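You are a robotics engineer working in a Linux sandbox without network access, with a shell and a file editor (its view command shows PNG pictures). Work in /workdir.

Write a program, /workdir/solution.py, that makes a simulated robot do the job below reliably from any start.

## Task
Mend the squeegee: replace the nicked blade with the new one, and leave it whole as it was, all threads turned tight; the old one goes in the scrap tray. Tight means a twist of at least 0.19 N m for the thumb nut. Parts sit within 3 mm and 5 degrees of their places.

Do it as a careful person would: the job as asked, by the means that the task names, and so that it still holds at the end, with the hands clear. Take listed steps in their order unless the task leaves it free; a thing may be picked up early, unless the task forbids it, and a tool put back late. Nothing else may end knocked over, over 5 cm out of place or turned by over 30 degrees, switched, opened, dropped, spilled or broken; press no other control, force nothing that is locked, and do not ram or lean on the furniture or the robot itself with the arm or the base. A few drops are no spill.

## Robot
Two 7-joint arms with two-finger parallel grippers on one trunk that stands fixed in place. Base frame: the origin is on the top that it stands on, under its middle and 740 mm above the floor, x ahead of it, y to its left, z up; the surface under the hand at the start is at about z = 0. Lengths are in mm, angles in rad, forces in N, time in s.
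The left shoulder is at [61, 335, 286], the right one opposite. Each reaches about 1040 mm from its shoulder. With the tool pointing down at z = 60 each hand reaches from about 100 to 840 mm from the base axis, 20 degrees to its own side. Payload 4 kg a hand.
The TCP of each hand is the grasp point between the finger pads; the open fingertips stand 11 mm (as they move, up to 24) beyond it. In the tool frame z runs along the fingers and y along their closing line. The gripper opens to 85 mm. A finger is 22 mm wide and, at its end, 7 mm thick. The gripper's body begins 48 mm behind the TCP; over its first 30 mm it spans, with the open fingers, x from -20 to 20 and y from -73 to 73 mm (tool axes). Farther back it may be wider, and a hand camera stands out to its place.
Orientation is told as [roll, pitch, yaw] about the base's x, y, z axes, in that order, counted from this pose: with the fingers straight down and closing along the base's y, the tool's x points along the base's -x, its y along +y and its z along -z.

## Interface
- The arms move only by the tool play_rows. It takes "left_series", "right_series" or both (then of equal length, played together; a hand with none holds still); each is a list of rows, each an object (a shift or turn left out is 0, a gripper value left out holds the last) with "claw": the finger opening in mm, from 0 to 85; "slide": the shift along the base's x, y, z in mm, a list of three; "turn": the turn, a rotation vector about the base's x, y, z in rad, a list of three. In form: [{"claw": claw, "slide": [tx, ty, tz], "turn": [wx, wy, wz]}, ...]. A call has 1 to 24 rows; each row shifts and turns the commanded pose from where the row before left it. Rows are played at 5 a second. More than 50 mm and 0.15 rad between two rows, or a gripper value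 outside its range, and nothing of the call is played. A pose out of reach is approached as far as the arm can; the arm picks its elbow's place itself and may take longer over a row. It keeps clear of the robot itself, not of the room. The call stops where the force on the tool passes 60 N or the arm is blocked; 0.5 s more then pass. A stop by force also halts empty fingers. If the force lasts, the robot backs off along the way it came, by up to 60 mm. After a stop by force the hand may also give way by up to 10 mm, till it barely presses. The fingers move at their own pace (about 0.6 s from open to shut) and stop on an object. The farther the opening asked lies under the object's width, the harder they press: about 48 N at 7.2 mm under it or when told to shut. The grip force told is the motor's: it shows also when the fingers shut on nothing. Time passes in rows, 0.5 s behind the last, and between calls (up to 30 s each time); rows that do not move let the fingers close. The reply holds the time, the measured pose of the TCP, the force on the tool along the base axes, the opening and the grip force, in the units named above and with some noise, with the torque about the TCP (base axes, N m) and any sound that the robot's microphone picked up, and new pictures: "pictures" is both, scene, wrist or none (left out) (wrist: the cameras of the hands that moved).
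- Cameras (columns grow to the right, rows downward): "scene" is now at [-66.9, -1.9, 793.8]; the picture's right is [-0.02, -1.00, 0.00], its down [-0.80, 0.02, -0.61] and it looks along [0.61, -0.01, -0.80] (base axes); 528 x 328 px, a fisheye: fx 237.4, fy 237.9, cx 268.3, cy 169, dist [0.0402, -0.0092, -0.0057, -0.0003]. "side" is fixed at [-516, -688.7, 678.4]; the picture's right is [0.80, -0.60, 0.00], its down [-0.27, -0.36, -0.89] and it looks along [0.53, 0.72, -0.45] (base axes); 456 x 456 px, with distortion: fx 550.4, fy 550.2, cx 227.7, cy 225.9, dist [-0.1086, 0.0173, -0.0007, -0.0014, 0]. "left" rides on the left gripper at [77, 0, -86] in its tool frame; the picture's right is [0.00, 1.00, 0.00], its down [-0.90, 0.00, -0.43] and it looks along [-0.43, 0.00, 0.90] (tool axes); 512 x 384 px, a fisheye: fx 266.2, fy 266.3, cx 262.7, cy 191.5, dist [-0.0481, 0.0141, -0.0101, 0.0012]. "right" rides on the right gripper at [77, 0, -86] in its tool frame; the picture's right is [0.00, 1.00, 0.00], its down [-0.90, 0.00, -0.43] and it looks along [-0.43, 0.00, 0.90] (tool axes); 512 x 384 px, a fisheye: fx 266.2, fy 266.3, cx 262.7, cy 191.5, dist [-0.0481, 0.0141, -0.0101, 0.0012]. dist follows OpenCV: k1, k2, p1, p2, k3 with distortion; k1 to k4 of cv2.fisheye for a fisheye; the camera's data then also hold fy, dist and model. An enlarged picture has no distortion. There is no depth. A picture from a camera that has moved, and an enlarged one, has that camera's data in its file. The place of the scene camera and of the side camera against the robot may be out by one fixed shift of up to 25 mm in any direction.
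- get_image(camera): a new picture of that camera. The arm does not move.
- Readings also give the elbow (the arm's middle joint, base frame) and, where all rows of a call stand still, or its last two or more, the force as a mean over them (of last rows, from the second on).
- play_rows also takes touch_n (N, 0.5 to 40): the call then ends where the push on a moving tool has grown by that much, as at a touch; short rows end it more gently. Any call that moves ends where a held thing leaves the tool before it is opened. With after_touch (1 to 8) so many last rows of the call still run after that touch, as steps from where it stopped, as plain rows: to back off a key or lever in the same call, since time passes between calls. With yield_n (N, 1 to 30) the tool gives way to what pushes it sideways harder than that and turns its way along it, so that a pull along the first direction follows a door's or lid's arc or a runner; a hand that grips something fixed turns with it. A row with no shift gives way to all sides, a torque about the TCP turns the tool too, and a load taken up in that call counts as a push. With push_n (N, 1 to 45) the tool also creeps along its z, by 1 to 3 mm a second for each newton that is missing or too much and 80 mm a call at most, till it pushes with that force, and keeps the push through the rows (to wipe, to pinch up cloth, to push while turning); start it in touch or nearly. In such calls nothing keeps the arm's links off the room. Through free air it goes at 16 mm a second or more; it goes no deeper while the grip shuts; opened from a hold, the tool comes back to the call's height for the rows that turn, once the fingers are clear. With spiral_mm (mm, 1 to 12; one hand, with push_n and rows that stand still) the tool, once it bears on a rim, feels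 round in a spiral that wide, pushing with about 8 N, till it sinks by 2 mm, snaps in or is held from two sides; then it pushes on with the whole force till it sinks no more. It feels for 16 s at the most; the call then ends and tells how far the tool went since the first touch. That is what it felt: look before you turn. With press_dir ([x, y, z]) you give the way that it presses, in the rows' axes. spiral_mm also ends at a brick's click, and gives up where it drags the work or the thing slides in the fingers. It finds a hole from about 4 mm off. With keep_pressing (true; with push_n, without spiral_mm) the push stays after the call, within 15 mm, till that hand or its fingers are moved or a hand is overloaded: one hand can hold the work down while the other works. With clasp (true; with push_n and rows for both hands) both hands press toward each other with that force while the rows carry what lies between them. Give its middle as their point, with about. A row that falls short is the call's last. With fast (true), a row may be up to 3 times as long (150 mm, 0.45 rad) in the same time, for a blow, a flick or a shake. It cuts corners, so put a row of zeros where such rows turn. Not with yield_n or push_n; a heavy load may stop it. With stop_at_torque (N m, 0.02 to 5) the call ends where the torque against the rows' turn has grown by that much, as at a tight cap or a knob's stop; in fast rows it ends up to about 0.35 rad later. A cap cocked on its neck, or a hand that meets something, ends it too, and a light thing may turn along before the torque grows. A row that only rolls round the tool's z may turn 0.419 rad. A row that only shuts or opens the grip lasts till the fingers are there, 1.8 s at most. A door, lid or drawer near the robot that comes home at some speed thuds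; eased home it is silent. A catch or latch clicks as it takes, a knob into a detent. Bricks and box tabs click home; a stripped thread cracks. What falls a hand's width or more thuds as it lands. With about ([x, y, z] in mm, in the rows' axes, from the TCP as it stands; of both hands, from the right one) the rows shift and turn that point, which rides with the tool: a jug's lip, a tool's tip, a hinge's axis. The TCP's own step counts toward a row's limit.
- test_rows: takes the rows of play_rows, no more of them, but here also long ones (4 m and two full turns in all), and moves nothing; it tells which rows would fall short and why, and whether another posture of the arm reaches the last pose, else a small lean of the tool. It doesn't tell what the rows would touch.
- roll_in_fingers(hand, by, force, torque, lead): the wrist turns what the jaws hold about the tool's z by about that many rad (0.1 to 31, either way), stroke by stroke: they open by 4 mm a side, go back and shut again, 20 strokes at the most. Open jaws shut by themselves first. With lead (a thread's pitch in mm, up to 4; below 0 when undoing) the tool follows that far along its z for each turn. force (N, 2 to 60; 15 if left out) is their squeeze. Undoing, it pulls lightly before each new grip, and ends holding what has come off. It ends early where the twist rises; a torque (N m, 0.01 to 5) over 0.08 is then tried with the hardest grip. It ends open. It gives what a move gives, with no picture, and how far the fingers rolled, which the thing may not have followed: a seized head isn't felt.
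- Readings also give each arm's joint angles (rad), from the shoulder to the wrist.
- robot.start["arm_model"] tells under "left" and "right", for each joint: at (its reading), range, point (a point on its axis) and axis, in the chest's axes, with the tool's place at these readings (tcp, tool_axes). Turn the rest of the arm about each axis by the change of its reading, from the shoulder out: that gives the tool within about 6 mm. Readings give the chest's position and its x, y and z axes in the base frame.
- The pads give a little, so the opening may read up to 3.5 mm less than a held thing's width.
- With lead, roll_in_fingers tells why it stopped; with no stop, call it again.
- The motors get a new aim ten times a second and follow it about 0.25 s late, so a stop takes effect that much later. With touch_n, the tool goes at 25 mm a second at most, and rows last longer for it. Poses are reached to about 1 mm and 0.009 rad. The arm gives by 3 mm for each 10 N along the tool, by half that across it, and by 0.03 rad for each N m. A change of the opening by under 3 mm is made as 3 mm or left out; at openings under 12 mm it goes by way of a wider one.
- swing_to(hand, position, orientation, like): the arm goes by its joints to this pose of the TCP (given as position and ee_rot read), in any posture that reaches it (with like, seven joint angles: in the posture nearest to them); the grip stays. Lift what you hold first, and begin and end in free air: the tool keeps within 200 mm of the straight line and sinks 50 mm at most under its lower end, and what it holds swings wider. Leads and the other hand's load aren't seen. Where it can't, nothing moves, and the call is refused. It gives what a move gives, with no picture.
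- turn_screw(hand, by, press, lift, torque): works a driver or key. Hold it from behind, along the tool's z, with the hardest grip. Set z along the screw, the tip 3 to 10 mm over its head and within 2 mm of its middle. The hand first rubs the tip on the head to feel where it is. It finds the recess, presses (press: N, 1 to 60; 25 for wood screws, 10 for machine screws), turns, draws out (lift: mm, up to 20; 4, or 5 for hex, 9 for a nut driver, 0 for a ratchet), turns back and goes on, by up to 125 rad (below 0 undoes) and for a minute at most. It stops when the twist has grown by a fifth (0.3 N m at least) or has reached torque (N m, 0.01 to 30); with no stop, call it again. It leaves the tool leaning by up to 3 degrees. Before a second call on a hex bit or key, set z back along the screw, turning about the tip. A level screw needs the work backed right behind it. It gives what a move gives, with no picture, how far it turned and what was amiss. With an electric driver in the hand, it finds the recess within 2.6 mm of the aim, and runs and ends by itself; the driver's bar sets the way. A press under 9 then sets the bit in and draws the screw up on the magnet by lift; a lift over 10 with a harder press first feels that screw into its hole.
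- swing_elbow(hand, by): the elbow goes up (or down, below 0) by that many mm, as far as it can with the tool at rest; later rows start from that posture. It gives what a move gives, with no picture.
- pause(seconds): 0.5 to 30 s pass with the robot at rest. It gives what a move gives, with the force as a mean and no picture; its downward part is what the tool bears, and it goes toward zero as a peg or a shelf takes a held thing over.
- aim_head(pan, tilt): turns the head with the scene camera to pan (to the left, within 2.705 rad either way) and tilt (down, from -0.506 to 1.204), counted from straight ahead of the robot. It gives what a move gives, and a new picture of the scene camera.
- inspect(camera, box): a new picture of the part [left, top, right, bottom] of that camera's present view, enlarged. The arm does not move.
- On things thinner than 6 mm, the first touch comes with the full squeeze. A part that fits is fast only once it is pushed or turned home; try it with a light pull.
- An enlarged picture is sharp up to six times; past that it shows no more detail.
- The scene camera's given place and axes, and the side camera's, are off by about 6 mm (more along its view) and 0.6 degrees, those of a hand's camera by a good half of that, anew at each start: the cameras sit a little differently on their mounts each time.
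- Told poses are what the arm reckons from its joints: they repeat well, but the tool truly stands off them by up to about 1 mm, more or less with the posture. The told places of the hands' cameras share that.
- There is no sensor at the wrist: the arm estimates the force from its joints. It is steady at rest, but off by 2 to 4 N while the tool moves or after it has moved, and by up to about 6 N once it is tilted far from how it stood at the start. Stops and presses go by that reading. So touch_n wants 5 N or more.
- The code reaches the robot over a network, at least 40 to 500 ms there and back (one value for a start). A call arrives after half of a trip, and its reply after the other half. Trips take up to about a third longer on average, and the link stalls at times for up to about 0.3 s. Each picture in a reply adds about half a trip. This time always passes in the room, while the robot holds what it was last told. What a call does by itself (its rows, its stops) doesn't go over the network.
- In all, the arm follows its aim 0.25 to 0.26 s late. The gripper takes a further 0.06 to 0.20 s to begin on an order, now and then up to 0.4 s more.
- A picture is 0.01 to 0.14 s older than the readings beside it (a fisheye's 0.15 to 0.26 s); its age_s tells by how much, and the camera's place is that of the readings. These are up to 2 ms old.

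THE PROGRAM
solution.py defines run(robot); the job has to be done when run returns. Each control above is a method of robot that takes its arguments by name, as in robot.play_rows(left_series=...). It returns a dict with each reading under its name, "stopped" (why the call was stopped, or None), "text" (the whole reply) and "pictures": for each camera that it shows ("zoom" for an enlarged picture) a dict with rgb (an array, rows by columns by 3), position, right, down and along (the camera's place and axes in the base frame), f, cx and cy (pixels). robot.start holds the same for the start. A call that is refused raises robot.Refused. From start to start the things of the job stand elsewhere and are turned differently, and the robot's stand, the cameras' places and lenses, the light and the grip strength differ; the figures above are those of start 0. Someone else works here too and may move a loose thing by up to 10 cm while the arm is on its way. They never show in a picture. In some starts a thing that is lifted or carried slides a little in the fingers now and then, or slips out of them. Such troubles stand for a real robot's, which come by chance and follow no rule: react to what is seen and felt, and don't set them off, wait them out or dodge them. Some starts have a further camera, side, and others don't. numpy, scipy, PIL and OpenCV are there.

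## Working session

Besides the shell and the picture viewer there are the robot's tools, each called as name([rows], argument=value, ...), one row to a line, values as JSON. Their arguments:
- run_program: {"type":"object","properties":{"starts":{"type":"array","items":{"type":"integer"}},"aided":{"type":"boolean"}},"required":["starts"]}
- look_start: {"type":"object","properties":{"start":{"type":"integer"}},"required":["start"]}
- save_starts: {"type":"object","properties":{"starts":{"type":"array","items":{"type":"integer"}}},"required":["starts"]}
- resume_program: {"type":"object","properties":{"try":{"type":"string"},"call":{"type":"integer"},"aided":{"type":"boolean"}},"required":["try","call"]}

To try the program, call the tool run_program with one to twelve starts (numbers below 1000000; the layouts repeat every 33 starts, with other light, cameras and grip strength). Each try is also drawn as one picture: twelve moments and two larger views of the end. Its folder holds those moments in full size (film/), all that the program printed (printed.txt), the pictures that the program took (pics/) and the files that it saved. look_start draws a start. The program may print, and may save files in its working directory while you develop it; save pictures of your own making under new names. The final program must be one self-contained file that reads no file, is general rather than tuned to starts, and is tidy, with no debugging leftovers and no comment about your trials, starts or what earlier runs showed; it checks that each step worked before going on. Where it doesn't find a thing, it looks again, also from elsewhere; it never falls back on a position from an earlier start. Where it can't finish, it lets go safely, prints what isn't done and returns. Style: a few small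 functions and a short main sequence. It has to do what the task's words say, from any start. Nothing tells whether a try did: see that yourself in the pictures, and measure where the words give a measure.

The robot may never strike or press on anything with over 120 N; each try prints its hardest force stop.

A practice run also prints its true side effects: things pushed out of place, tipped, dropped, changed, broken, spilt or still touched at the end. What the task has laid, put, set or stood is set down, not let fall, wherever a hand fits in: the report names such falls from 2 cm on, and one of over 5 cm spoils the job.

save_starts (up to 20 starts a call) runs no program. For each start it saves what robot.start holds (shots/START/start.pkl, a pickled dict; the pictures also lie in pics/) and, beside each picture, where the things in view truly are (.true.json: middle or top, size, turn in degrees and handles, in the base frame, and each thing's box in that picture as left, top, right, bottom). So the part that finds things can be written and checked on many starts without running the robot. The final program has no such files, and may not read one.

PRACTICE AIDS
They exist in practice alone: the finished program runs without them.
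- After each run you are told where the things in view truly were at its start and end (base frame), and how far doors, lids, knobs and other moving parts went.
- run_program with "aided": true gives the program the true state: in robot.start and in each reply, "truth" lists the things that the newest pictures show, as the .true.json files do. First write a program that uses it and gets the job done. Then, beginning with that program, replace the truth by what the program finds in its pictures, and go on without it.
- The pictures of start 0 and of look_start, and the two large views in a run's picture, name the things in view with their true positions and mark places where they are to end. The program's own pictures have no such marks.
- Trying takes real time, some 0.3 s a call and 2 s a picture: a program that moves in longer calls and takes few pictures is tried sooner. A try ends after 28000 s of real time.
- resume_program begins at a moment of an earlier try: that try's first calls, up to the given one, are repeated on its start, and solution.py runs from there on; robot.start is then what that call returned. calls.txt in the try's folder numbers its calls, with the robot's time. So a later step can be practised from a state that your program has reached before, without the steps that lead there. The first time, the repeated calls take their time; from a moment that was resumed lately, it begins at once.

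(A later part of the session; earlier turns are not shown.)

```bash
cd /workdir; cat dev/p3_job.py
```

```text
# ---------------------------------------------------------------- the work

class Bench:
    """The hands and the things on the table. One hand works while the other rests."""

    def __init__(self, robot):
        self.robot = robot
        self.hands = [Hand(robot, "left"), Hand(robot, "right")]
        self.hand = self.hands[0]
        self.handle, self.tray = wooden_handle(), scrap_tray()
        self.old_blade = plate("nicked blade", -41, 9, ORANGE, LEDGE)
        self.new_blade = plate("new blade", -41, 9, GREEN, LEDGE)
        self.bar = plate("clamp bar", -15, 8, GREY, BAR_SEAT)
        self.nuts = [thumb_nut("first nut", STUDS[0]), thumb_nut("second nut", STUDS[1])]
        self.handle.load = [self.old_blade, self.bar, *self.nuts]
        self.parts = [self.new_blade, *self.handle.load]
        self.table = self.clutter = self.obstacles = None
        self.setbacks = 0       # in the present step

    def use(self, hand):
        if hand is not self.hand:
            self.hand.park()
            self.hand = hand
        return hand

    def effort(self, hand, *poses):
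        """How awkward the poses are for a hand. The one at work is preferred, unless it keeps failing."""
        preferred = self.hand if self.setbacks < 2 else self.hands[self.setbacks % 2]
        return max(hand.strain(pose) for pose in poses) + 0.15 * (hand is not preferred)

    def hand_for(self, pose):
        low = frame(*pose[:2, 3], TURNING)
        return min(self.hands, key=lambda hand: self.effort(hand, low @ frame(yaw=hand.bearing(low))))

    # ------------------------------------------------------------ finding

    def overview(self):
        self.hand.park()
        return View(self.robot.aim_head(pan=0, tilt=1.15)["pictures"]["scene"])

    def look_for(self, part, *stance):
        view = self.hand.look_down(*stance)
        view.screens = [other for other in self.parts if other is not part and other not in part.load]
        return view

    def lookouts(self, part):
        """Where to look for a part: at its last place, where the head sees it, then all over the table."""
        yield part.pose
        yield spot([self.overview()], part, MIDDLE, 720, CELL)[0][1]
        grid = [frame(x, y) for x in (180, 360) for y in (-480, -240, 0, 240, 480)]
        yield from sorted(grid, key=lambda place: distance(place, part.pose))

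    def sightings(self, part, hand):
        """Measure the part as if it had not moved, then wherever something like it is spotted."""
        if self.table is not None:
            self.use(self.hand_for(part.pose))
            yield self.measure(part, part.pose)
        for place in self.lookouts(part):
            x, y = place[:2, 3]
            self.use(hand or self.hand_for(place))
            views = [self.look_for(part, frame(np.clip(x, 200, 400) + step, y + step), HIGH) for step in (60, -60)]
            for score, pose in spot(views, part, (x, y), part.length / 2 + 140):
                yield self.measure(part, pose) if score > self.doubt(part, pose) else (0,)

    def doubt(self, part, pose):
        """The score that makes a place worth a close look: low where the part was, high among tall things."""
        if self.table is not None and np.hypot(*(pose - part.pose)[:2, 3]) < 60:
            return 0.15
        return np.interp(pose[0, 3], (330, 400), (0.25, 0.47)) - 0.1 * (self.setbacks > 2)

    def measure(self, part, guess):
        """Fit the part to close views, which also calibrate a new camera: agreement, pose and mount."""
        def look(stances):
            return [self.look_for(part, guess @ part.face.middle, 90 + part.length / 4, *each) for each in stances]

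        calibrate, around = self.hand.mount is None, [(-2.2, -50), (-0.8, 0), (0.8, 0), (2.2, 50)]
        views = look(around if calibrate else around[1:3])
        if not part.round:
            return fit_oblong(views, part, guess, calibrate)
        if self.setbacks or fit_nut(views, part, guess)[0] < 0.89:
            views += look([around[3], around[0]])
        agreed, pose, mount = fit_nut(views, part, guess)
        inward = np.copysign(np.pi / 2, -pose[1, 3]) + np.sin(2.4 * self.setbacks)
        return agreed, way_up(views, pose, inward), mount

    def locate(self, part, hand=None):
        """Find the part's pose. The longer the search, the less the best sighting has to agree."""
        best = (0,)
        for count, sighting in enumerate(self.sightings(part, hand)):
            best = max(best, sighting, key=first)
            if best[0] > max(0.77 - 0.05 * count, 0.55) and (count or self.setbacks < 2):
                _, pose, mount = best
                part.pose = pose if pose[2, 2] < np.cos(0.02) else level(pose, pose[2, 3])
                for each in part.load:
                    each.pose = part.pose @ each.seat
                if self.hand.mount is None:
                    self.hand.mount = mount
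                return
        raise Trouble(f"the {part.name} is nowhere to be seen")

    def find(self, part):
        """Locate a part; tells whether it sits on the studs."""
        if part in self.handle.load:
            self.locate(self.handle)
            self.handle.load.remove(part)
        if part is self.bar and self.setbacks % 2:      # not every time, lest a false sighting block the search
            self.lay_flat(part)
        self.locate(part)
        if part is self.bar:
            self.push_out(part)
        if 3 <= np.hypot(*relative(self.handle.pose @ part.seat, part.pose)[:2, 3]) < 25:
            self.locate(self.handle)    # it may have shifted along with the part
        x, y, z = relative(self.handle.pose @ part.seat, part.pose)[:3, 3]
        if np.hypot(x, y) < 3 and z < (THREAD + 1.6 if part.round else 4):
            self.handle.load.append(part)
        return part in self.handle.load

    def survey(self):
        """Find the things, calibrate the hands' cameras and map the bare table."""
        for hand in self.hands:
            hand.park()
        head, things = self.overview(), (self.handle, self.tray, self.new_blade)
        for part in things:
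            part.pose = spot([head], part, MIDDLE, 720, CELL)[0][1]
        glimpses = np.array([(part.pose @ part.face.middle)[:3, 3] for part in things])
        for hand in self.hands:
            self.locate(self.handle, hand)
        self.locate(self.tray)
        self.locate(self.new_blade)
        errors = glimpses - [(part.pose @ part.face.middle)[:3, 3] for part in things]
        points, image, _ = head.from_above(MIDDLE, 640, 0, CELL)
        self.table = points - np.median(errors, axis=0).clip(-35, 35) * (1, 1, 0)
        self.clutter = clutter(image) | (np.linalg.norm(abs(self.table[..., :2]) - SHOULDER[:2], axis=-1) < 110)
        self.obstacles = self.clutter & ~np.any([self.under(part, 50) for part in things], axis=0)
        return True

    def under(self, part, margin):
        return part.covers(apply(np.linalg.inv(part.pose), self.table), margin)

    def clearance(self, marked, points):
        """How far the points are from what is marked in a map of the table."""
        cells = np.round((points - self.table[0, 0]) / CELL).astype(int).clip(0, len(marked) - 1)
        return cv2.distanceTransform(np.uint8(~marked), cv2.DIST_L2, 5)[cells[..., 0], cells[..., 1]] * CELL

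    def free_places(self, part):
        """Poses on the bare table with room for the part and a clear way there, the handiest first."""
        others = [other for other in (self.tray, *self.parts) if other is not part and other not in self.handle.load]
        taken = self.clutter | self.under(self.handle, 27) | np.any([self.under(other, 5) for other in others], 0)
        x, y, _ = (middles := self.table[::4, ::4].reshape(-1, 3)).T
        in_front = apply(self.handle.pose @ part.seat, (-90, 0, 0))
        remote = np.linalg.norm(middles - in_front, axis=-1) + abs(y) / 2 + 10 * abs(x - x.clip(140, 440))
        spine, places = np.outer(np.linspace(-0.5, 0.5, 9), (0, part.length - part.width, 0)), []
        for turn in (0,) if part.round and not part.steep else np.linspace(-1.5, 1.5, 11):
            heading = frame(yaw=numbers(part.righted)[5] + turn)
            ways = np.linspace(apply(part.pose @ part.middle, spine), middles[:, None] + apply(heading, spine), 16)
            room = self.clearance(taken, ways[-1]).min(-1) - part.width / 2
            berth = self.clearance(self.obstacles, ways).min(-1) - part.width / 2
            cost = remote + 50 * abs(turn) + 15 * (40 - room).clip(0) + 10 * (25 - berth).clip(0).sum(0)
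            places += [(cost[i], frame(*middles[i]) @ heading) for i in cost.argsort()[:40] if room[i] > 15]
        places.sort(key=first)
        good = [pose for cost, pose in places if cost < places[0][0] + 300 * (1 + self.setbacks)]
        return [pose @ np.linalg.inv(part.middle) for pose in good[::len(good) // 50 + 1]]

    # ------------------------------------------------------------ carrying

    def hindrances(self, part, pose):
        """How many other things the fingertips would come down on, if a hand at this pose opened round the part."""
        tips = [(x, side * (part.width / 2 + y), -fingertip(part.width))
                for x, y, side in product((-13, 0, 13), (4, 13), (-1, 1))]
        body = replace(self.handle, front=HANDLE_BODY, height=35)
        others = [other for other in (self.handle, body, self.tray, *self.parts) if other is not part]
        return sum(other.holds(apply(relative(other.pose, pose), tips)).any() for other in others)

    def grips(self, part):
        """The hand's poses on the part, each with how odd it is. Setbacks shift them, in case of an obstacle."""
        for shift, yaw, lean in product((0, -35, 35, -75, 75, -98, 98), (-np.pi / 2, np.pi / 2), LEANS):
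            place = frame(yaw=np.pi / 2 if part.steep else shift / 63) if part.round else part.middle @ frame(y=shift)
            tips = max(1.5, part.height - 18) + 11 * abs(np.sin(lean))
            grip = place @ frame(z=tips, pitch=lean, yaw=yaw) @ frame(z=fingertip(part.width))
            oddness = abs(lean) + abs(shift - 60 * np.sin(2.4 * self.setbacks)) / 70
            yield oddness + 2.5 * self.hindrances(part, part.righted @ grip), grip

    def plans(self, part, goals):
        """The ways to carry the part to one of the goals, each with its cost: hand, grip and goal."""
        for hand in self.hands:
            for oddness, grip in self.grips(part):
                pick = part.righted @ grip
                for rank, goal in enumerate(goals if hand.strain(pick) < 2 else ()):
                    effort, turn = self.effort(hand, pick, goal @ grip), hand.yaw(goal @ grip) - hand.yaw(pick)
                    if effort < 2:
                        yield effort + oddness + rank / 50 + turn ** 2 / 8, hand, grip, goal

    def take(self, part, goals):
        """Pick the part up with a grip that serves one of the goals too; gives that goal, or None."""
        plans = sorted(self.plans(part, goals), key=first)
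        while plans:
            _, hand, grip, goal = plans[0]
            way = [part.aloft(part.righted), part.righted, part.aloft(part.righted), part.aloft(goal), goal]
            if self.use(hand).reaches(*(pose @ grip for pose in way)):
                hand.grasp(part, grip)
                self.lift_off(part)
                return goal
            plans = [plan for plan in plans if plan[2] is not grip or distance(plan[3], goal) > 100]

    def lift_off(self, part):
        """Lift the grasped part; where the handle comes up with a nut, put both back."""
        hand, handle = self.hand, self.handle
        start, screwed = hand.aim.copy(), part.round and part in handle.load
        handle.load = [other for other in handle.load if other is not part]
        hand.lift()
        if screwed and fit([hand.look()], handle.outline, handle.pose, GRIPPED)[0][2, 3] > 5:
            hand.feel(start)
            hand.release()
            handle.load.append(part)
            raise Trouble(f"the {part.name} has not come off")

    def land(self, goal, tolerance=4):
        """Lower the held part on the goal. Till it lands at that height, measure it and try round about."""
        hand = self.hand
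        for x, y in ((0, 0), (0, 0), (1.3, 0), (0, 1.3), (-1.3, 0), (0, -1.3)):
            if abs(hand.lower(goal @ frame(x, y))) < tolerance:
                return
            hand.lift()
            hand.look()
        raise Trouble(f"the {hand.held.name} does not go down to its place")

    def land_on_stud(self, nut, seat):
        """A nut that misses its stud lands only 2.3 mm too high, so its height is first gauged on the bar."""
        hand, gauged = self.hand, self.hand.grip
        offset = hand.lower(self.handle.pose @ frame(0, seat[1, 3] / 2, NUT_SEAT))
        hand.lift()
        self.land(raised(self.handle.pose @ seat, offset - 0.3), tolerance=1.1)
        hand.look()
        if distance(hand.grip, gauged) > 1.1:
            raise Trouble(f"the {nut.name} has slid in the fingers")

    def set_aside(self, part, slants=(0,)):
        places = product(self.free_places(part), slants)
        goal = self.take(part, [place @ frame(-slant * part.height, pitch=slant) for place, slant in places])
        if goal is None:
            raise Trouble(f"the {part.name} is out of reach")
        self.land(goal)
        self.hand.release()

    def lay_flat(self, bar):
        """If the bar has fallen on the squeegee and stands on its edge, set it down aslant, so that it tips over."""
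        handle, hand = self.handle, self.use(self.hand_for(self.handle.pose))
        standing = replace(bar, front=-4, back=4, height=30, walls=box(-4, 4, 110, 30, 30), free=GRIPPED)
        views = [hand.look_down(handle.pose, 200, yaw) for yaw in (-0.8, 0.8)]
        for _, guess in spot(views, standing, handle.pose[:2, 3], 210, 2):
            standing.pose, agreed = fit(views, standing.outline, guess, GRIPPED, COARSE)
            x, y, z, roll, *_ = numbers(relative(handle.pose, standing.pose))
            if agreed > 0.75 and abs(x) < HANDLE_BODY and abs(y) < 110 and z > LEDGE - 7 and abs(roll) < 0.1:
                self.set_aside(standing, slants=(-0.45, 0.45))
                bar.pose = level(standing.pose, 0)
                return

    def pushes(self, bar):
        """The ways to push the bar's middle to an end of the squeegee, each with its cost: hand, start and end."""
        _, y, z, _, _, yaw = numbers(relative(self.handle.pose, bar.pose @ frame(z=4.5)))
        line = level(bar.pose @ frame(z=4.5), z + 1 + fingertip(0)) @ frame(yaw=np.pi * (abs(yaw) > 2)) @ frame(y=-y)
        for hand, way, turn in product(self.hands, (-1, 1), (-np.pi / 2, np.pi / 2)):
            start, end, grip = (line @ frame(y=at, yaw=turn) for at in (y - 130 * way, -26 * way, 130 * way))
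            room = self.clearance(self.clutter, apply(line, [(0, 170 * way, 0), (0, 205 * way, 0)])).clip(0, 20)
            yield self.effort(hand, start, end, grip) + distance(start, end) / 100 - room.sum() / 10, hand, start, end

    def push_out(self, bar):
        """If the bar lies along the squeegee with no room for a finger beside it, push it out lengthwise."""
        x, y, z, _, _, yaw = numbers(relative(self.handle.pose, bar.pose))
        if min(abs(x - NOOKS)) < 13 and abs(y) < 85 and z < BAR_SEAT + 3 and abs(np.sin(yaw)) < 0.1:
            _, hand, start, end = min(self.pushes(bar), key=first)
            self.use(hand).cross(start)
            hand.go(raised(start, 50), claw=0)
            if hand.feel(start) > 3:
                raise Trouble(f"something is in the fingers' way at the {bar.name}")
            hand.feel(end)
            hand.rise()
            shift = (end - start)[:3, 3]
            bar.pose = frame(*shift - 9 * unit(shift)) @ bar.pose
            self.locate(bar)

    def bring(self, part, host, seats):
        """Put the part on one of its seats on the host; where no one grip serves, only put it handier."""
        goal = None if part.steep else self.take(part, [host.pose @ seat for seat in seats])
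        if goal is None:
            return self.set_aside(part)
        seat, hand = relative(host.pose, goal), self.hand
        if host is self.handle:
            hand.go(hand.into_reach(level(host.pose, CARRY) @ frame(-40) @ hand.grip, 10), 15, within=np.inf)
            confirm(hand.look(), host)
        if part.round:
            self.land_on_stud(part, seat)
        else:
            self.land(host.pose @ seat)
        hand.release()

    # ------------------------------------------------------------ screwing

    def swing_room(self, nut):
        """The widest swing of the hand round a nut that keeps clear of the robot: its middle and its width."""
        over = frame(*nut.pose[:2, 3], TURNING)
        for width, shift in product((4.4, 3.2, 2.0, 1.0), (0, -0.4, 0.4, -1, 1, -1.6, 1.6)):
            middle = over @ frame(yaw=self.hand.bearing(over) + shift)
            swing = [middle @ frame(yaw=yaw) for yaw in np.linspace(-0.5, 0.5, 12) * (width + 0.4)]
            if abs(shift) + width / 2 < 2.7 and self.hand.reaches(*swing):
                return middle, width
        raise Trouble(f"there is no room to turn the {nut.name}")

    def straddle(self, nut, stance):
        """Bring the fingers down round a nut on its stud, and feel that it is there."""
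        hand = self.hand
        hand.go(raised(stance, 22), claw=36)
        if hand.feel(stance) > 3 or hand.play([{"claw": 20}]) or not 22 < hand.read("finger_gap") < 29:
            raise Trouble(f"the fingers do not get hold of the {nut.name}")

    def run_nut(self, nut, turns):
        """Turn a nut stroke by stroke, pressing down so that the squeegee does not turn along."""
        hand, (middle, width) = self.hand, self.swing_room(nut)
        strokes = int(abs(turns) * 2 * np.pi / width) + 1
        sweep = turns * 2 * np.pi / strokes
        stance = middle @ frame(yaw=-sweep / 2)
        rows = [{"claw": 10}, *[{"turn": [0, 0, sweep / 11]}] * 11,
                {"claw": 36}, *[{"turn": [0, 0, -sweep / 11]}] * 11]
        self.straddle(nut, stance)
        for _ in range(strokes):
            if hand.play(rows, push_n=11, stop_at_torque=0.9) or hand.read("finger_gap") < 30:
                raise Trouble(f"the hand was stopped while turning the {nut.name}")
            if distance(hand.pose, stance) > 1.5:
                hand.go(stance)
        hand.rise()

    def twist_tight(self, nut):
        """Give the nut short turns with the hardest grip till it resists; tells the torque that they took."""
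        hand, (middle, _), torques = self.hand, self.swing_room(nut), [0, 0, 0]
        self.straddle(nut, middle)
        while len(torques) < 40 and np.mean(torques[-3:]) < TIGHT:
            hand.play([{"claw": 10}, {}, *[{"turn": [0, 0, -0.21]}] * 2], push_n=11)
            loaded = hand.read("wrist_torque")[2]
            hand.let_go()
            torques.append(loaded - hand.read("wrist_torque")[2])
            hand.go(middle @ frame(yaw=len(torques) % 5 * 0.16))    # a new hold on the knurl each time
        hand.rise()
        return np.mean(torques[-3:])

    # ------------------------------------------------------------ the steps
    # Each looks how things stand, does what comes next, and tells whether its aim is reached.

    def take_off(self, part):
        if self.find(part) and part.round:
            engaged = NUT_SEAT + THREAD - part.pose[2, 3]
            self.run_nut(part, np.clip(engaged + 1, 0, THREAD) + 0.7)
            self.locate(part)
            if part.pose[2, 3] < NUT_SEAT + THREAD - 1.2:
                raise Trouble(f"the {part.name} is still on its thread")
        self.set_aside(part)
        return True

    def scrap(self, part):
        self.find(part)
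        self.locate(self.tray)
        corners = part.corners(relative(self.tray.pose, part.pose))
        if self.tray.covers(corners, 3).all() and corners[:, 2].max() < TRAY_FLOOR + 8:
            return True
        seat = raised(np.linalg.inv(part.middle), TRAY_FLOOR)
        self.bring(part, self.tray, [seat, seat @ part.half_turn])
        return False

    def mount(self, part):
        if self.find(part):
            return True
        self.locate(self.handle)
        self.bring(part, self.handle, [raised(part.seat, THREAD * part.round)])
        return False

    def tighten(self, nut):
        if not self.mount(nut):
            return False
        free_turns = min(nut.pose[2, 3] - NUT_SEAT - 1, THREAD - 0.4)
        if free_turns > 0.3:
            self.run_nut(nut, -free_turns)
        torque = self.twist_tight(nut)
        print(f"The {nut.name} resists with {torque:.2f} N m.")
        return torque >= TIGHT and self.find(nut) and nut.pose[2, 3] < NUT_SEAT + 1.5

    def recover(self):
        """Empty the hand without dropping anything, and take it out of the way."""
        hand, troubles = self.hand, (Trouble, self.robot.Refused)
        with suppress(*troubles):
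            if hand.held:
                hand.lift()
                hand.held.pose = hand.pose @ np.linalg.inv(hand.grip)
                places = [place for place in self.free_places(hand.held) if hand.strain(place @ hand.grip) < 1]
                hand.lower([*places, level(hand.held.pose, 0)][0])
        with suppress(*troubles):
            if hand.held:
                hand.feel(level(hand.pose @ np.linalg.inv(hand.grip), -2) @ hand.grip)
                hand.release()
            hand.let_go()
            hand.park()

    def achieve(self, step, *parts):
        self.setbacks = 0
        for _ in range(10):
            try:
                if step(*parts):
                    return True
            except (Trouble, self.robot.Refused) as trouble:
                print(f"Setback: {trouble}.")
                self.setbacks += 1
                self.recover()
        return False


def run(robot):
    """Take the squeegee apart, scrap its blade and put it together again with the new one."""
    bench = Bench(robot)
    steps = [(bench.survey,),
             *((bench.take_off, part) for part in (*bench.nuts, bench.bar)),
             (bench.scrap, bench.old_blade),
             *((bench.mount, part) for part in (bench.new_blade, bench.bar)),
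             *((bench.tighten, nut) for nut in bench.nuts)]
    while steps and bench.achieve(*steps[0]):
        steps.pop(0)
    bench.recover()
    for step, *parts in steps:
        print("Not done:", step.__name__.replace("_", " "), *(part.name for part in parts))
```

```bash
cd /workdir; cat dev/p1_vision.py
```

```text
"""Mend a screen-printing squeegee: swap its nicked blade for the new one.

Lengths are in mm and angles in rad; a pose is a 4 x 4 matrix in the base frame.
A part's frame lies in its underside, midway between its two holes, with y along
its length and x toward the back of the handle. A hand's frame lies at the TCP,
with z up toward the wrist, y along the closing line and x toward its camera.
"""
from contextlib import suppress
from dataclasses import dataclass, field, replace
from itertools import product

import cv2
import numpy as np
from scipy.interpolate import interp1d
from scipy.optimize import least_squares
from scipy.spatial.transform import Rotation

STUDS = (-62.0, 62.0)       # where the studs stand along the handle
HANDLE_BODY = 39.0          # where the thick part of the handle begins, behind the studs
NOOKS = (-59.0, 20.0, 105.0)    # x of a bar that lies against the blade, in the groove or against the handle
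LEDGE, BAR_SEAT, NUT_SEAT = 12.0, 21.0, 29.0    # undersides of the mounted parts
THREAD = 6.0                # engaged length; the pitch is 1 mm
NUT_HEAD = 10.5             # from the end of a nut's collar to the middle of its knurled head
TRAY_FLOOR = 4.0
SHOULDER = (61.0, 335.0, 286.0)     # the left one
CARRY = 46.0                # the height of a carried part's underside
TURNING = 57.0              # the height of the TCP while it turns a nut
HIGH = 340.0                # a height of the TCP that clears everything on the table
TIGHT = 0.24                # N m, as the mean of three noisy readings; the job asks for 0.19
LEANS = (0, -0.15, 0.15, -0.3, 0.3, -0.45, 0.42, -0.6)     # of a hand about its closing line
COARSE = (12, 8, 5, 3, 1.5)                                 # how far edges are sought in the rounds of a fit
MIDDLE, CELL = (280.0, 0.0), 4.0                            # of the map of the table
# Colours, as ranges of log(red / green).
GREEN, GREY, BLACK, WOOD, ORANGE = (-3, -0.2), (-0.15, 0.17), (-0.2, 0.2), (0.17, 3), (0.3, 3)
# The freedoms of a fitted pose: x, y, z, roll, pitch, yaw.
FLAT, UPRIGHT, GRIPPED, LOOSE = (1, 1, 0, 0, 0, 1), (1, 1, 1, 0, 0, 0), (1, 1, 1, 1, 0, 1), (1, 1, 1, 1, 1, 1)


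class Trouble(Exception):
    """A step did not work out."""


# ---------------------------------------------------------------- geometry

def frame(x=0.0, y=0.0, z=0.0, roll=0.0, pitch=0.0, yaw=0.0):
    pose = np.eye(4)
    pose[:3, :3] = Rotation.from_euler("xyz", [roll, pitch, yaw]).as_matrix()
    pose[:3, 3] = x, y, z
    return pose


def wrap(angle):
    return (angle + np.pi) % (2 * np.pi) - np.pi


def numbers(pose, near_yaw=0.0):
    """x, y, z, roll, pitch and yaw of a pose, with the yaw unwound toward near_yaw."""
    roll, pitch, yaw = Rotation.from_matrix(pose[:3, :3]).as_euler("xyz")
    return np.array([*pose[:3, 3], roll, pitch, near_yaw + wrap(yaw - near_yaw)])


def apply(pose, points):
    return np.asarray(points, float) @ pose[:3, :3].T + pose[:3, 3]


def relative(origin, pose):
    return np.linalg.inv(origin) @ pose


def level(pose, z):
    """The pose laid flat at height z."""
    return frame(*pose[:2, 3], z, yaw=numbers(pose)[5])


def raised(pose, by):
    return frame(z=by) @ pose


def distance(pose, other):
    return np.linalg.norm(pose[:3, 3] - other[:3, 3])


def first(items):
    return items[0]


def unit(vectors):
    return vectors / (np.linalg.norm(vectors, axis=-1, keepdims=True) + 1e-12)


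# ---------------------------------------------------------------- the parts
# An outline samples upright walls: x, y, outward normal, foot z, top z, edge radius.

def wall(start, end, foot, top, radius=0.0):
    along = np.subtract(end, start)
    points = np.linspace(start, end, int(np.hypot(*along) / 6) + 12)[1:-1]
    return np.array([[*p, *unit(along[::-1] * [1, -1]), foot, top, radius] for p in points])


def box(front, back, half, foot, top):
    corners = [(front, -half), (back, -half), (back, half), (front, half)]
    return np.vstack([wall(corners[i - 1], corners[i], foot, top) for i in range(4)])


def ring(y, radius, foot, top, count=24):
    angles = np.linspace(0, 2 * np.pi, count, endpoint=False)
    return np.array([[radius * c, y + radius * s, c, s, foot, top, 0]
                     for c, s in zip(np.cos(angles), np.sin(angles))])


@dataclass(eq=False)
class Part:
    name: str
    front: float
    back: float
    length: float
    height: float
    colour: tuple
    walls: np.ndarray
    free: tuple
    seat: np.ndarray = None     # its place on the handle
    pose: np.ndarray = None     # where it was last seen or put
    load: list = field(default_factory=list)    # what is mounted on it, from the bottom up

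    @property
    def width(self):
        return self.back - self.front

    @property
    def round(self):
        return self.width == self.length

    @property
    def narrow(self):
        """Whether it is a plate that may lean steeply on something."""
        return self.free == LOOSE and self.width < 40

    @property
    def middle(self):
        return frame((self.front + self.back) / 2)

    @property
    def half_turn(self):
        return frame(self.front + self.back, yaw=np.pi)

    @property
    def steep(self):
        """By how much it leans more steeply than a hand will set right in one go."""
        pitch = np.arctan2(-self.pose[2, 0], self.pose[2, 2])
        return pitch - np.clip(pitch, -0.45, 0.45 if pitch < 2 else 1.27)

    @property
    def righted(self):
        """The pose of a box round it which leans that much less; this box is what a hand carries."""
        depth = self.width * abs(np.sin(self.steep)) + self.height * abs(np.cos(self.steep))
        tilt = frame(z=self.height / 2, pitch=-self.steep) @ frame(z=-depth / 2)
        return self.pose @ self.middle @ tilt @ np.linalg.inv(self.middle)

    @property
    def face(self):
        """The uppermost plate of its load, or the part itself."""
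        return [self, *(part for part in self.load if not part.round)][-1]

    @property
    def outline(self):
        outline = self.walls
        for part in self.load:
            x, y, z = part.seat[:3, 3]
            uncovered = ~part.covers(outline[:, :2] - (x, y), 1)
            outline = np.vstack([outline[uncovered], part.walls + (x, y, 0, 0, z, z, 0)])
        return outline

    def corners(self, pose):
        """The corners of its underside at a pose."""
        return apply(pose, [*product((self.front, self.back), (-self.length / 2, self.length / 2), [0])])

    def aloft(self, pose):
        """The pose raised to the carrying height, or a little if it is there already."""
        return raised(pose, max(CARRY - self.corners(pose)[:, 2].min(), 3))

    def covers(self, points, margin):
        """Which points, given in the part's frame, lie over or under it."""
        x, y = points[..., 0], points[..., 1]
        return (x > self.front - margin) & (x < self.back + margin) & (abs(y) < self.length / 2 + margin)

    def holds(self, points):
        """Which such points lie in it or under it."""
        return self.covers(points, 0) & (points[..., 2] < self.height - 4)


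def plate(name, front, height, colour, seat):
    foot = height if colour == GREY else 0     # bright metal mirrors its ground: only its top edges show
    walls = [box(front, 15, 110, foot, height), *(ring(y, 3.7, height, height) for y in STUDS)]
    return Part(name, front, 15, 220, height, colour, np.vstack(walls), LOOSE, frame(z=seat))


def thumb_nut(name, stud):
    return Part(name, -13, 13, 26, 15, BLACK, ring(0, 12.7, 5.9, 15.1, 97), UPRIGHT, frame(0, stud, NUT_SEAT))


def wooden_handle():
    walls = [wall((70.5, -104), (70.5, 104), 16.8, 16.8, 15.5), wall((-19.2, 110), (-19.2, -110), 1, 11),
             wall((42, -110.4), (72, -110.4), 2, 29), wall((72, 110.4), (42, 110.4), 2, 29),
             wall((-19, -110.4), (15, -110.4), 1, 11), wall((15, 110.4), (-19, 110.4), 1, 11),
             *(ring(y, 2.6, LEDGE, 36.5) for y in STUDS)]
    return Part("handle", -19, 85, 220, 15, WOOD, np.vstack(walls), FLAT)


def scrap_tray():
    return Part("scrap tray", -55, 55, 264, 30, GREY, box(-54.5, 54.5, 132, 30, 30), FLAT)


# ---------------------------------------------------------------- seeing

class View:
    """A picture with its camera, and with the hand that carries the camera, if any."""

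    def __init__(self, picture, mount=np.eye(4), hand=None, gap=0.0):
        self.picture, self.mount, self.hand, self.gap = picture, mount, hand, gap
        self.screens = []       # parts that hide what is under them
        self.fisheye = picture.get("model") == "fisheye"
        self.blur = 0.7 if self.fisheye else 1.5
        self.image = np.log(cv2.GaussianBlur(np.float32(picture["rgb"]), (0, 0), self.blur) + 20)

    @property
    def eye(self):
        told = np.column_stack([self.picture[name] for name in ("right", "down", "along", "position")])
        return np.vstack([told, (0, 0, 0, 1)]) @ self.mount

    def project(self, points, remount=np.eye(4)):
        camera = self.picture
        x, y, z = np.moveaxis(apply(np.linalg.inv(self.eye @ remount), points), -1, 0)
        scale = 1 / np.maximum(z, 1)
        if self.fisheye:
            off_axis = np.hypot(x, y) + 1e-9
            angle = np.arctan2(off_axis, z).clip(max=1.5)
            scale = angle * np.polyval([*camera["dist"][::-1], 1], angle ** 2) / off_axis
        return np.stack([camera["cx"] + camera["f"] * x * scale,
                         camera["cy"] + camera.get("fy", camera["f"]) * y * scale], -1)

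    def shows(self, points):
        """Which points lie in the picture and are not hidden by the gripper."""
        pixels = self.project(points)
        shown = ((pixels > 2) & (pixels < np.array(self.image.shape[1::-1]) - 3)).all(-1)
        shown &= unit(points - self.eye[:3, 3]) @ self.eye[:3, 2] > 0.5
        for screen in self.screens:
            eye, spots = (apply(np.linalg.inv(screen.pose), each) for each in (self.eye[:3, 3], points))
            for z in (0, screen.height):
                crossings = eye + (spots - eye) * (z - eye[2]) / (spots - eye)[..., 2:]
                shown &= ~screen.covers(crossings, 1.5) | (spots[..., 2] > z + 2)
        if self.hand is None:
            return shown
        eye = relative(self.hand, self.eye)[:3, 3]
        rays = apply(np.linalg.inv(self.hand), points) - eye
        for face in (12, -12):
            share = (face - eye[0]) / np.minimum(rays[..., 0], -1e-6)
            y, z = abs(eye[1] + share * rays[..., 1]), eye[2] + share * rays[..., 2]
            finger = (y > self.gap / 2 - 1) & (z > -25) & ((y < self.gap / 2 + 14) | (z > 5))
            shown &= ~((share < 1) & (finger | (z > 44)))
        return shown

    def sample(self, pixels):
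        return cv2.remap(self.image, np.float32(pixels), None, cv2.INTER_LINEAR,
                         borderMode=cv2.BORDER_REPLICATE)

    def from_above(self, centre, half, z, cell):
        """The plane at height z as a map (axis 0 is x): its points, colours and what of it is shown."""
        steps = np.arange(-(half // cell), half // cell + 1) * cell
        points = np.stack(np.meshgrid(centre[0] + steps, centre[1] + steps, z, indexing="ij"), -1)[:, :, 0]
        in_reach = (points[..., 0] > 50) & (points[..., 0] < 620)
        return points, self.sample(self.project(points)), self.shows(points) & in_reach


def silhouette(outline, eye):
    """Where the walls end as seen from eye: the points, and the ways along and outward at each."""
    facing = ((eye[:2] - outline[:, :2]) * outline[:, 2:4]).sum(1) > outline[:, 6]
    points = np.c_[outline[:, :2], np.where(facing == (eye[2] > outline[:, 4]), outline[:, 4], outline[:, 5])]
    along = outline[:, [3, 2, 2]] * (-1, 1, 0)
    outward = unit(np.cross(along, eye - points))
    return points + outward * outline[:, 6:], along, outward


def find_edges(view, outline, pose, reach):
    """Seek a clear edge within reach of each point of the outline that the view shows.

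    Gives the points that have one, the normals of the planes through those edges and the eye
    (in the camera's frame), and how many points are shown.
    """
    points, along, outward = silhouette(outline, relative(pose, view.eye)[:3, 3])
    shown = view.shows(apply(pose, points))
    offsets = np.arange(-reach, reach + 0.01, 0.05)
    pixels = view.project(apply(pose, points[:, None] + outward[:, None] * offsets[:, None]))
    profiles = cv2.GaussianBlur(np.exp(view.sample(pixels)), (9, 1), 2)
    slopes = np.gradient(profiles, axis=1) / profiles.mean((1, 2), keepdims=True)
    contrast = np.linalg.norm(slopes - 0.5 * slopes.mean(-1, keepdims=True), axis=-1)
    contrast *= view.blur / (np.linalg.norm(np.gradient(pixels, axis=1), axis=-1) + 1e-6)
    peaks = (contrast >= cv2.dilate(contrast, np.ones((1, 3)))) & (contrast > 0.012)
    best = (contrast * peaks * np.exp(-(offsets / reach) ** 2)).argmax(1)
    to_camera = relative(view.eye, pose)
    rays = apply(to_camera, points + outward * offsets[best, None])
    normals = unit(np.cross(along @ to_camera[:3, :3].T, rays))
    found = shown & peaks.any(1)
    return points[found], normals[found], shown.sum()


def misfits(view, edges, pose, remount=np.eye(4)):
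    points, normals, _ = edges
    return (apply(relative(view.eye @ remount, pose), points) * normals).sum(1)


def agreement(view, outline, pose):
    """The share of the outline that lies on edges of the picture."""
    edges = find_edges(view, outline, pose, 2)
    tolerance = max(0.5, 0.7 * distance(view.eye, pose) / view.picture["f"])
    return (abs(misfits(view, edges, pose)) < tolerance).sum() / max(edges[2], len(outline) / 4)


def fit(views, outline, pose, free=FLAT, reaches=(6, 3, 1.5), calibrate=False):
    """Fit an outline to the views: its pose and its agreement. With calibrate, correct their mounts too."""
    scale = np.tile([1, 1, 1, 0.01, 0.01, 0.01], 2) * np.r_[free, [calibrate] * 6]

    def residuals(change, soft):
        shift, remount = (frame(*half) for half in (change * scale).reshape(2, 6))
        gaps = np.concatenate([misfits(*pair, pose @ shift, remount) for pair in pairs])
        return np.r_[change / 20, soft * np.sign(gaps) * np.sqrt(np.log1p((gaps / soft) ** 2))]

    for reach in reaches:
        pairs = [(view, find_edges(view, outline, pose, reach)) for view in views]
        change = least_squares(residuals, np.zeros(12), args=(reach / 5,), xtol=1e-3).x * scale
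        pose = pose @ frame(*change[:6])
        for view in views:
            view.mount = view.mount @ frame(*change[6:])
    return pose, np.mean([agreement(view, outline, pose) for view in views])


def fit_oblong(views, part, guess, calibrate):
    """Fit a part that may lie either way round: its agreement, its pose and the mount of the camera."""
    fits = []
    for free in {tuple(np.minimum(part.free, GRIPPED)), part.free}:
        lean = frame(z=part.height, pitch=0.55 * (free == LOOSE and part.narrow)) @ frame(z=-part.height)
        for way in (guess, guess @ part.face.half_turn):
            pose, agreed = fit(views, part.outline, way @ lean, free, COARSE, calibrate)
            plain = 0.02 * pose[:3, 0] @ part.pose[:3, 0] * (not calibrate) - 0.12 * (free == LOOSE)
            buried = part.narrow and not any(view.shows(apply(pose, (0, 0, part.height))) for view in views)
            possible = pose[2, 2] > 0.55 and part.corners(pose)[:, 2].min() > -9 and not buried
            fits.append(((agreed + plain) * possible, pose, views[0].mount))
    return max(fits, key=first)


def lying(pose, pitch, yaw):
    """A nut's pose, given this pitch and yaw about the middle of its head."""
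    return frame(*apply(pose, (0, 0, NUT_HEAD)), pitch=pitch, yaw=yaw) @ frame(z=-NUT_HEAD)


def collar_score(view, pose):
    """How much of a black collar the view shows where a nut at this pose has it; middling if it is hidden."""
    if unit(relative(pose, view.eye)[:3, 3])[2] > 0.4:
        return 0.37
    circles = [ring(0, 5.5, z, z)[:, [0, 1, 4]] for z in (1, NUT_HEAD)]
    collar, head = view.sample(view.project(apply(pose, circles))).mean((1, 2))
    return agreement(view, ring(0, 7, 0, 0, 48), pose) - max(0, collar - head - 0.4)


def fit_nut(views, nut, guess):
    """The same for a nut. It may have fallen over, but it takes more than two views to tell a tilt."""
    def fit_from(start, reaches, pitch=0.0, yaw=numbers(guess)[5]):
        pose, agreed = fit(views, nut.outline, lying(start, pitch, yaw), LOOSE if pitch else UPRIGHT, reaches)
        return agreed - 0.12 * (pitch > 0), pose, views[0].mount

    best, tilts = fit_from(guess, COARSE), [(), *product((0.8, 1.5), np.arange(7) * 0.9)]
    for reaches in (COARSE, COARSE[2:], (3, 3, 1.5)):
        if best[0] < 0.89 and len(views) > 2:
            best = max(best, *(fit_from(best[1], reaches, *tilt) for tilt in tilts), key=first)
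    return best


def way_up(views, pose, heading):
    """A nut's pose with its collar where the views show it, tilted about its y; upside down it gets the heading."""
    flipped = pose @ frame(z=2 * NUT_HEAD, pitch=np.pi)
    on_stud = pose[2, 2] > 0.98 and pose[2, 3] > NUT_SEAT - 2
    if not on_stud and sum(collar_score(view, flipped) - collar_score(view, pose) for view in views) > 0:
        pose = flipped
    x, y, z = pose[:3, 2]
    if abs(z) < 0.98:
        return lying(pose, np.arccos(z), np.arctan2(y, x))
    return lying(pose, 0, numbers(pose)[5]) if z > 0 else lying(pose, 3.14, heading)


def confirm(view, part, free=FLAT):
    """Refine the pose of a part that should be about where it is thought to be."""
    pose, agreed = fit([view], part.outline, part.pose, np.minimum(part.free, free))
    if agreed < (0.35 if part.round else 0.5):      # a black nut may merge with its shadow
        raise Trouble(f"the {part.name} is not where it should be")
    part.pose = pose


def tint(image, colour):
    redness = image[..., 0] - image[..., 1]
    return (redness > colour[0]) & (redness < colour[1])


def oblong_scores(view, part, centre, half, z, cell):
    """For each yaw, a map turned by it of how well an oblong part fits there, by its edges and its colour."""
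    _, image, shown = view.from_above(centre, half, z + part.height, cell)
    shown = cv2.erode(np.uint8(shown), np.ones((3, 3)))
    slopes = np.stack(np.gradient(image, axis=(0, 1)), -1) * shown[..., None, None]
    tinted = np.float32(tint(image, part.colour) * shown)
    wide, long, mid = round(part.width / 2 / cell), round(part.length / 2 / cell), len(image) // 2
    for yaw in np.radians(np.arange(-90, 90, 2.0)):
        axes = frame(yaw=yaw)[:2, :2]
        across, along = np.moveaxis(np.linalg.norm(slopes @ np.float32(axes), axis=2), -1, 0)
        turn = cv2.getRotationMatrix2D((mid, mid), -np.degrees(yaw), 1)
        layers = cv2.warpAffine(cv2.merge([across - along, along - across, tinted]), turn, tinted.shape)
        edges = layers[..., :2].clip(0)
        edges = cv2.dilate(edges / (edges + 0.06), np.ones((2, 2)))
        sides, ends = cv2.blur(edges[..., 0], (2 * long, 1)), cv2.blur(edges[..., 1], (1, 2 * wide))
        score = np.roll(sides, wide, 0) * np.roll(sides, -wide, 0)
        score *= (np.roll(ends, long, 1) + np.roll(ends, -long, 1)) / 2
        yield yaw, np.cbrt(score) * cv2.blur(layers[..., 2], (2 * long - 1, 2 * wide - 1))


def disc_scores(view, part, centre, half, z, cell):
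    """The same for a black round part, for which one yaw is enough."""
    points, image, shown = view.from_above(centre, half, z + 0.7 * part.height, cell)
    light = cv2.GaussianBlur(image.max(-1), (0, 0), 0.8) * shown

    def around(radius):
        steps = np.round(ring(0, radius / cell, 0, 0, 12)[:, :2]).astype(int)
        return np.sort([np.roll(light, step, (0, 1)) for step in steps], axis=0)

    darker = around(part.width / 2 + 7)[2] - around(part.width / 2 - 4)[-2]
    score = np.tanh(2 * darker) * cv2.erode(np.uint8(shown & tint(image, part.colour)), np.ones((5, 5)))
    yield 0.0, score * (1 - np.linalg.norm(points[..., :2] - centre, axis=-1) / 700)


def spot(views, part, centre, half, cell=2.5):
    """The likeliest places of a part around centre, the best first: scores and poses, either way round.

    All views have to agree, which rules out what is well above the table, such as a printed picture.
    """
    face, scores, found = part.face, disc_scores if part.round else oblong_scores, []
    rise = face.seat[2, 3] if part.load else 0
    lies = [(z, face) for z in ((0,) if part.free == FLAT else (0, 13, 28))]
    if part.narrow:
        lies.append((13, replace(part, back=part.back - part.width / 3)))
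    for z, shape in lies:
        peaks = []
        for (yaw, score), *others in zip(*(scores(view, shape, centre, half, z + rise, cell) for view in views)):
            score = np.min([score, *(cv2.dilate(other, np.ones((5, 5))) for _, other in others)], axis=0)
            offset = (np.array(np.unravel_index(score.argmax(), score.shape)) - len(score) // 2) * cell
            peaks.append((score.max(), frame(*centre, z, yaw=yaw) @ frame(*offset) @ np.linalg.inv(face.middle)))
        found.append(max(peaks, key=first))
    return sorted(found, key=first, reverse=True)


def clutter(image):
    """Where a map of the table shows anything but its bare top."""
    slope = np.linalg.norm(np.gradient(image.mean(-1), axis=(0, 1)), axis=0)
    quarter = len(image) * 3 // 8
    unlike = image - np.median(image[quarter:-quarter, quarter:-quarter], axis=(0, 1))
    marked = (slope > 0.035) | (np.ptp(unlike, axis=-1) > 0.15)
    patches = cv2.connectedComponents(np.uint8(marked))[1]
    return marked & (np.bincount(patches.ravel())[patches] > 8)
```

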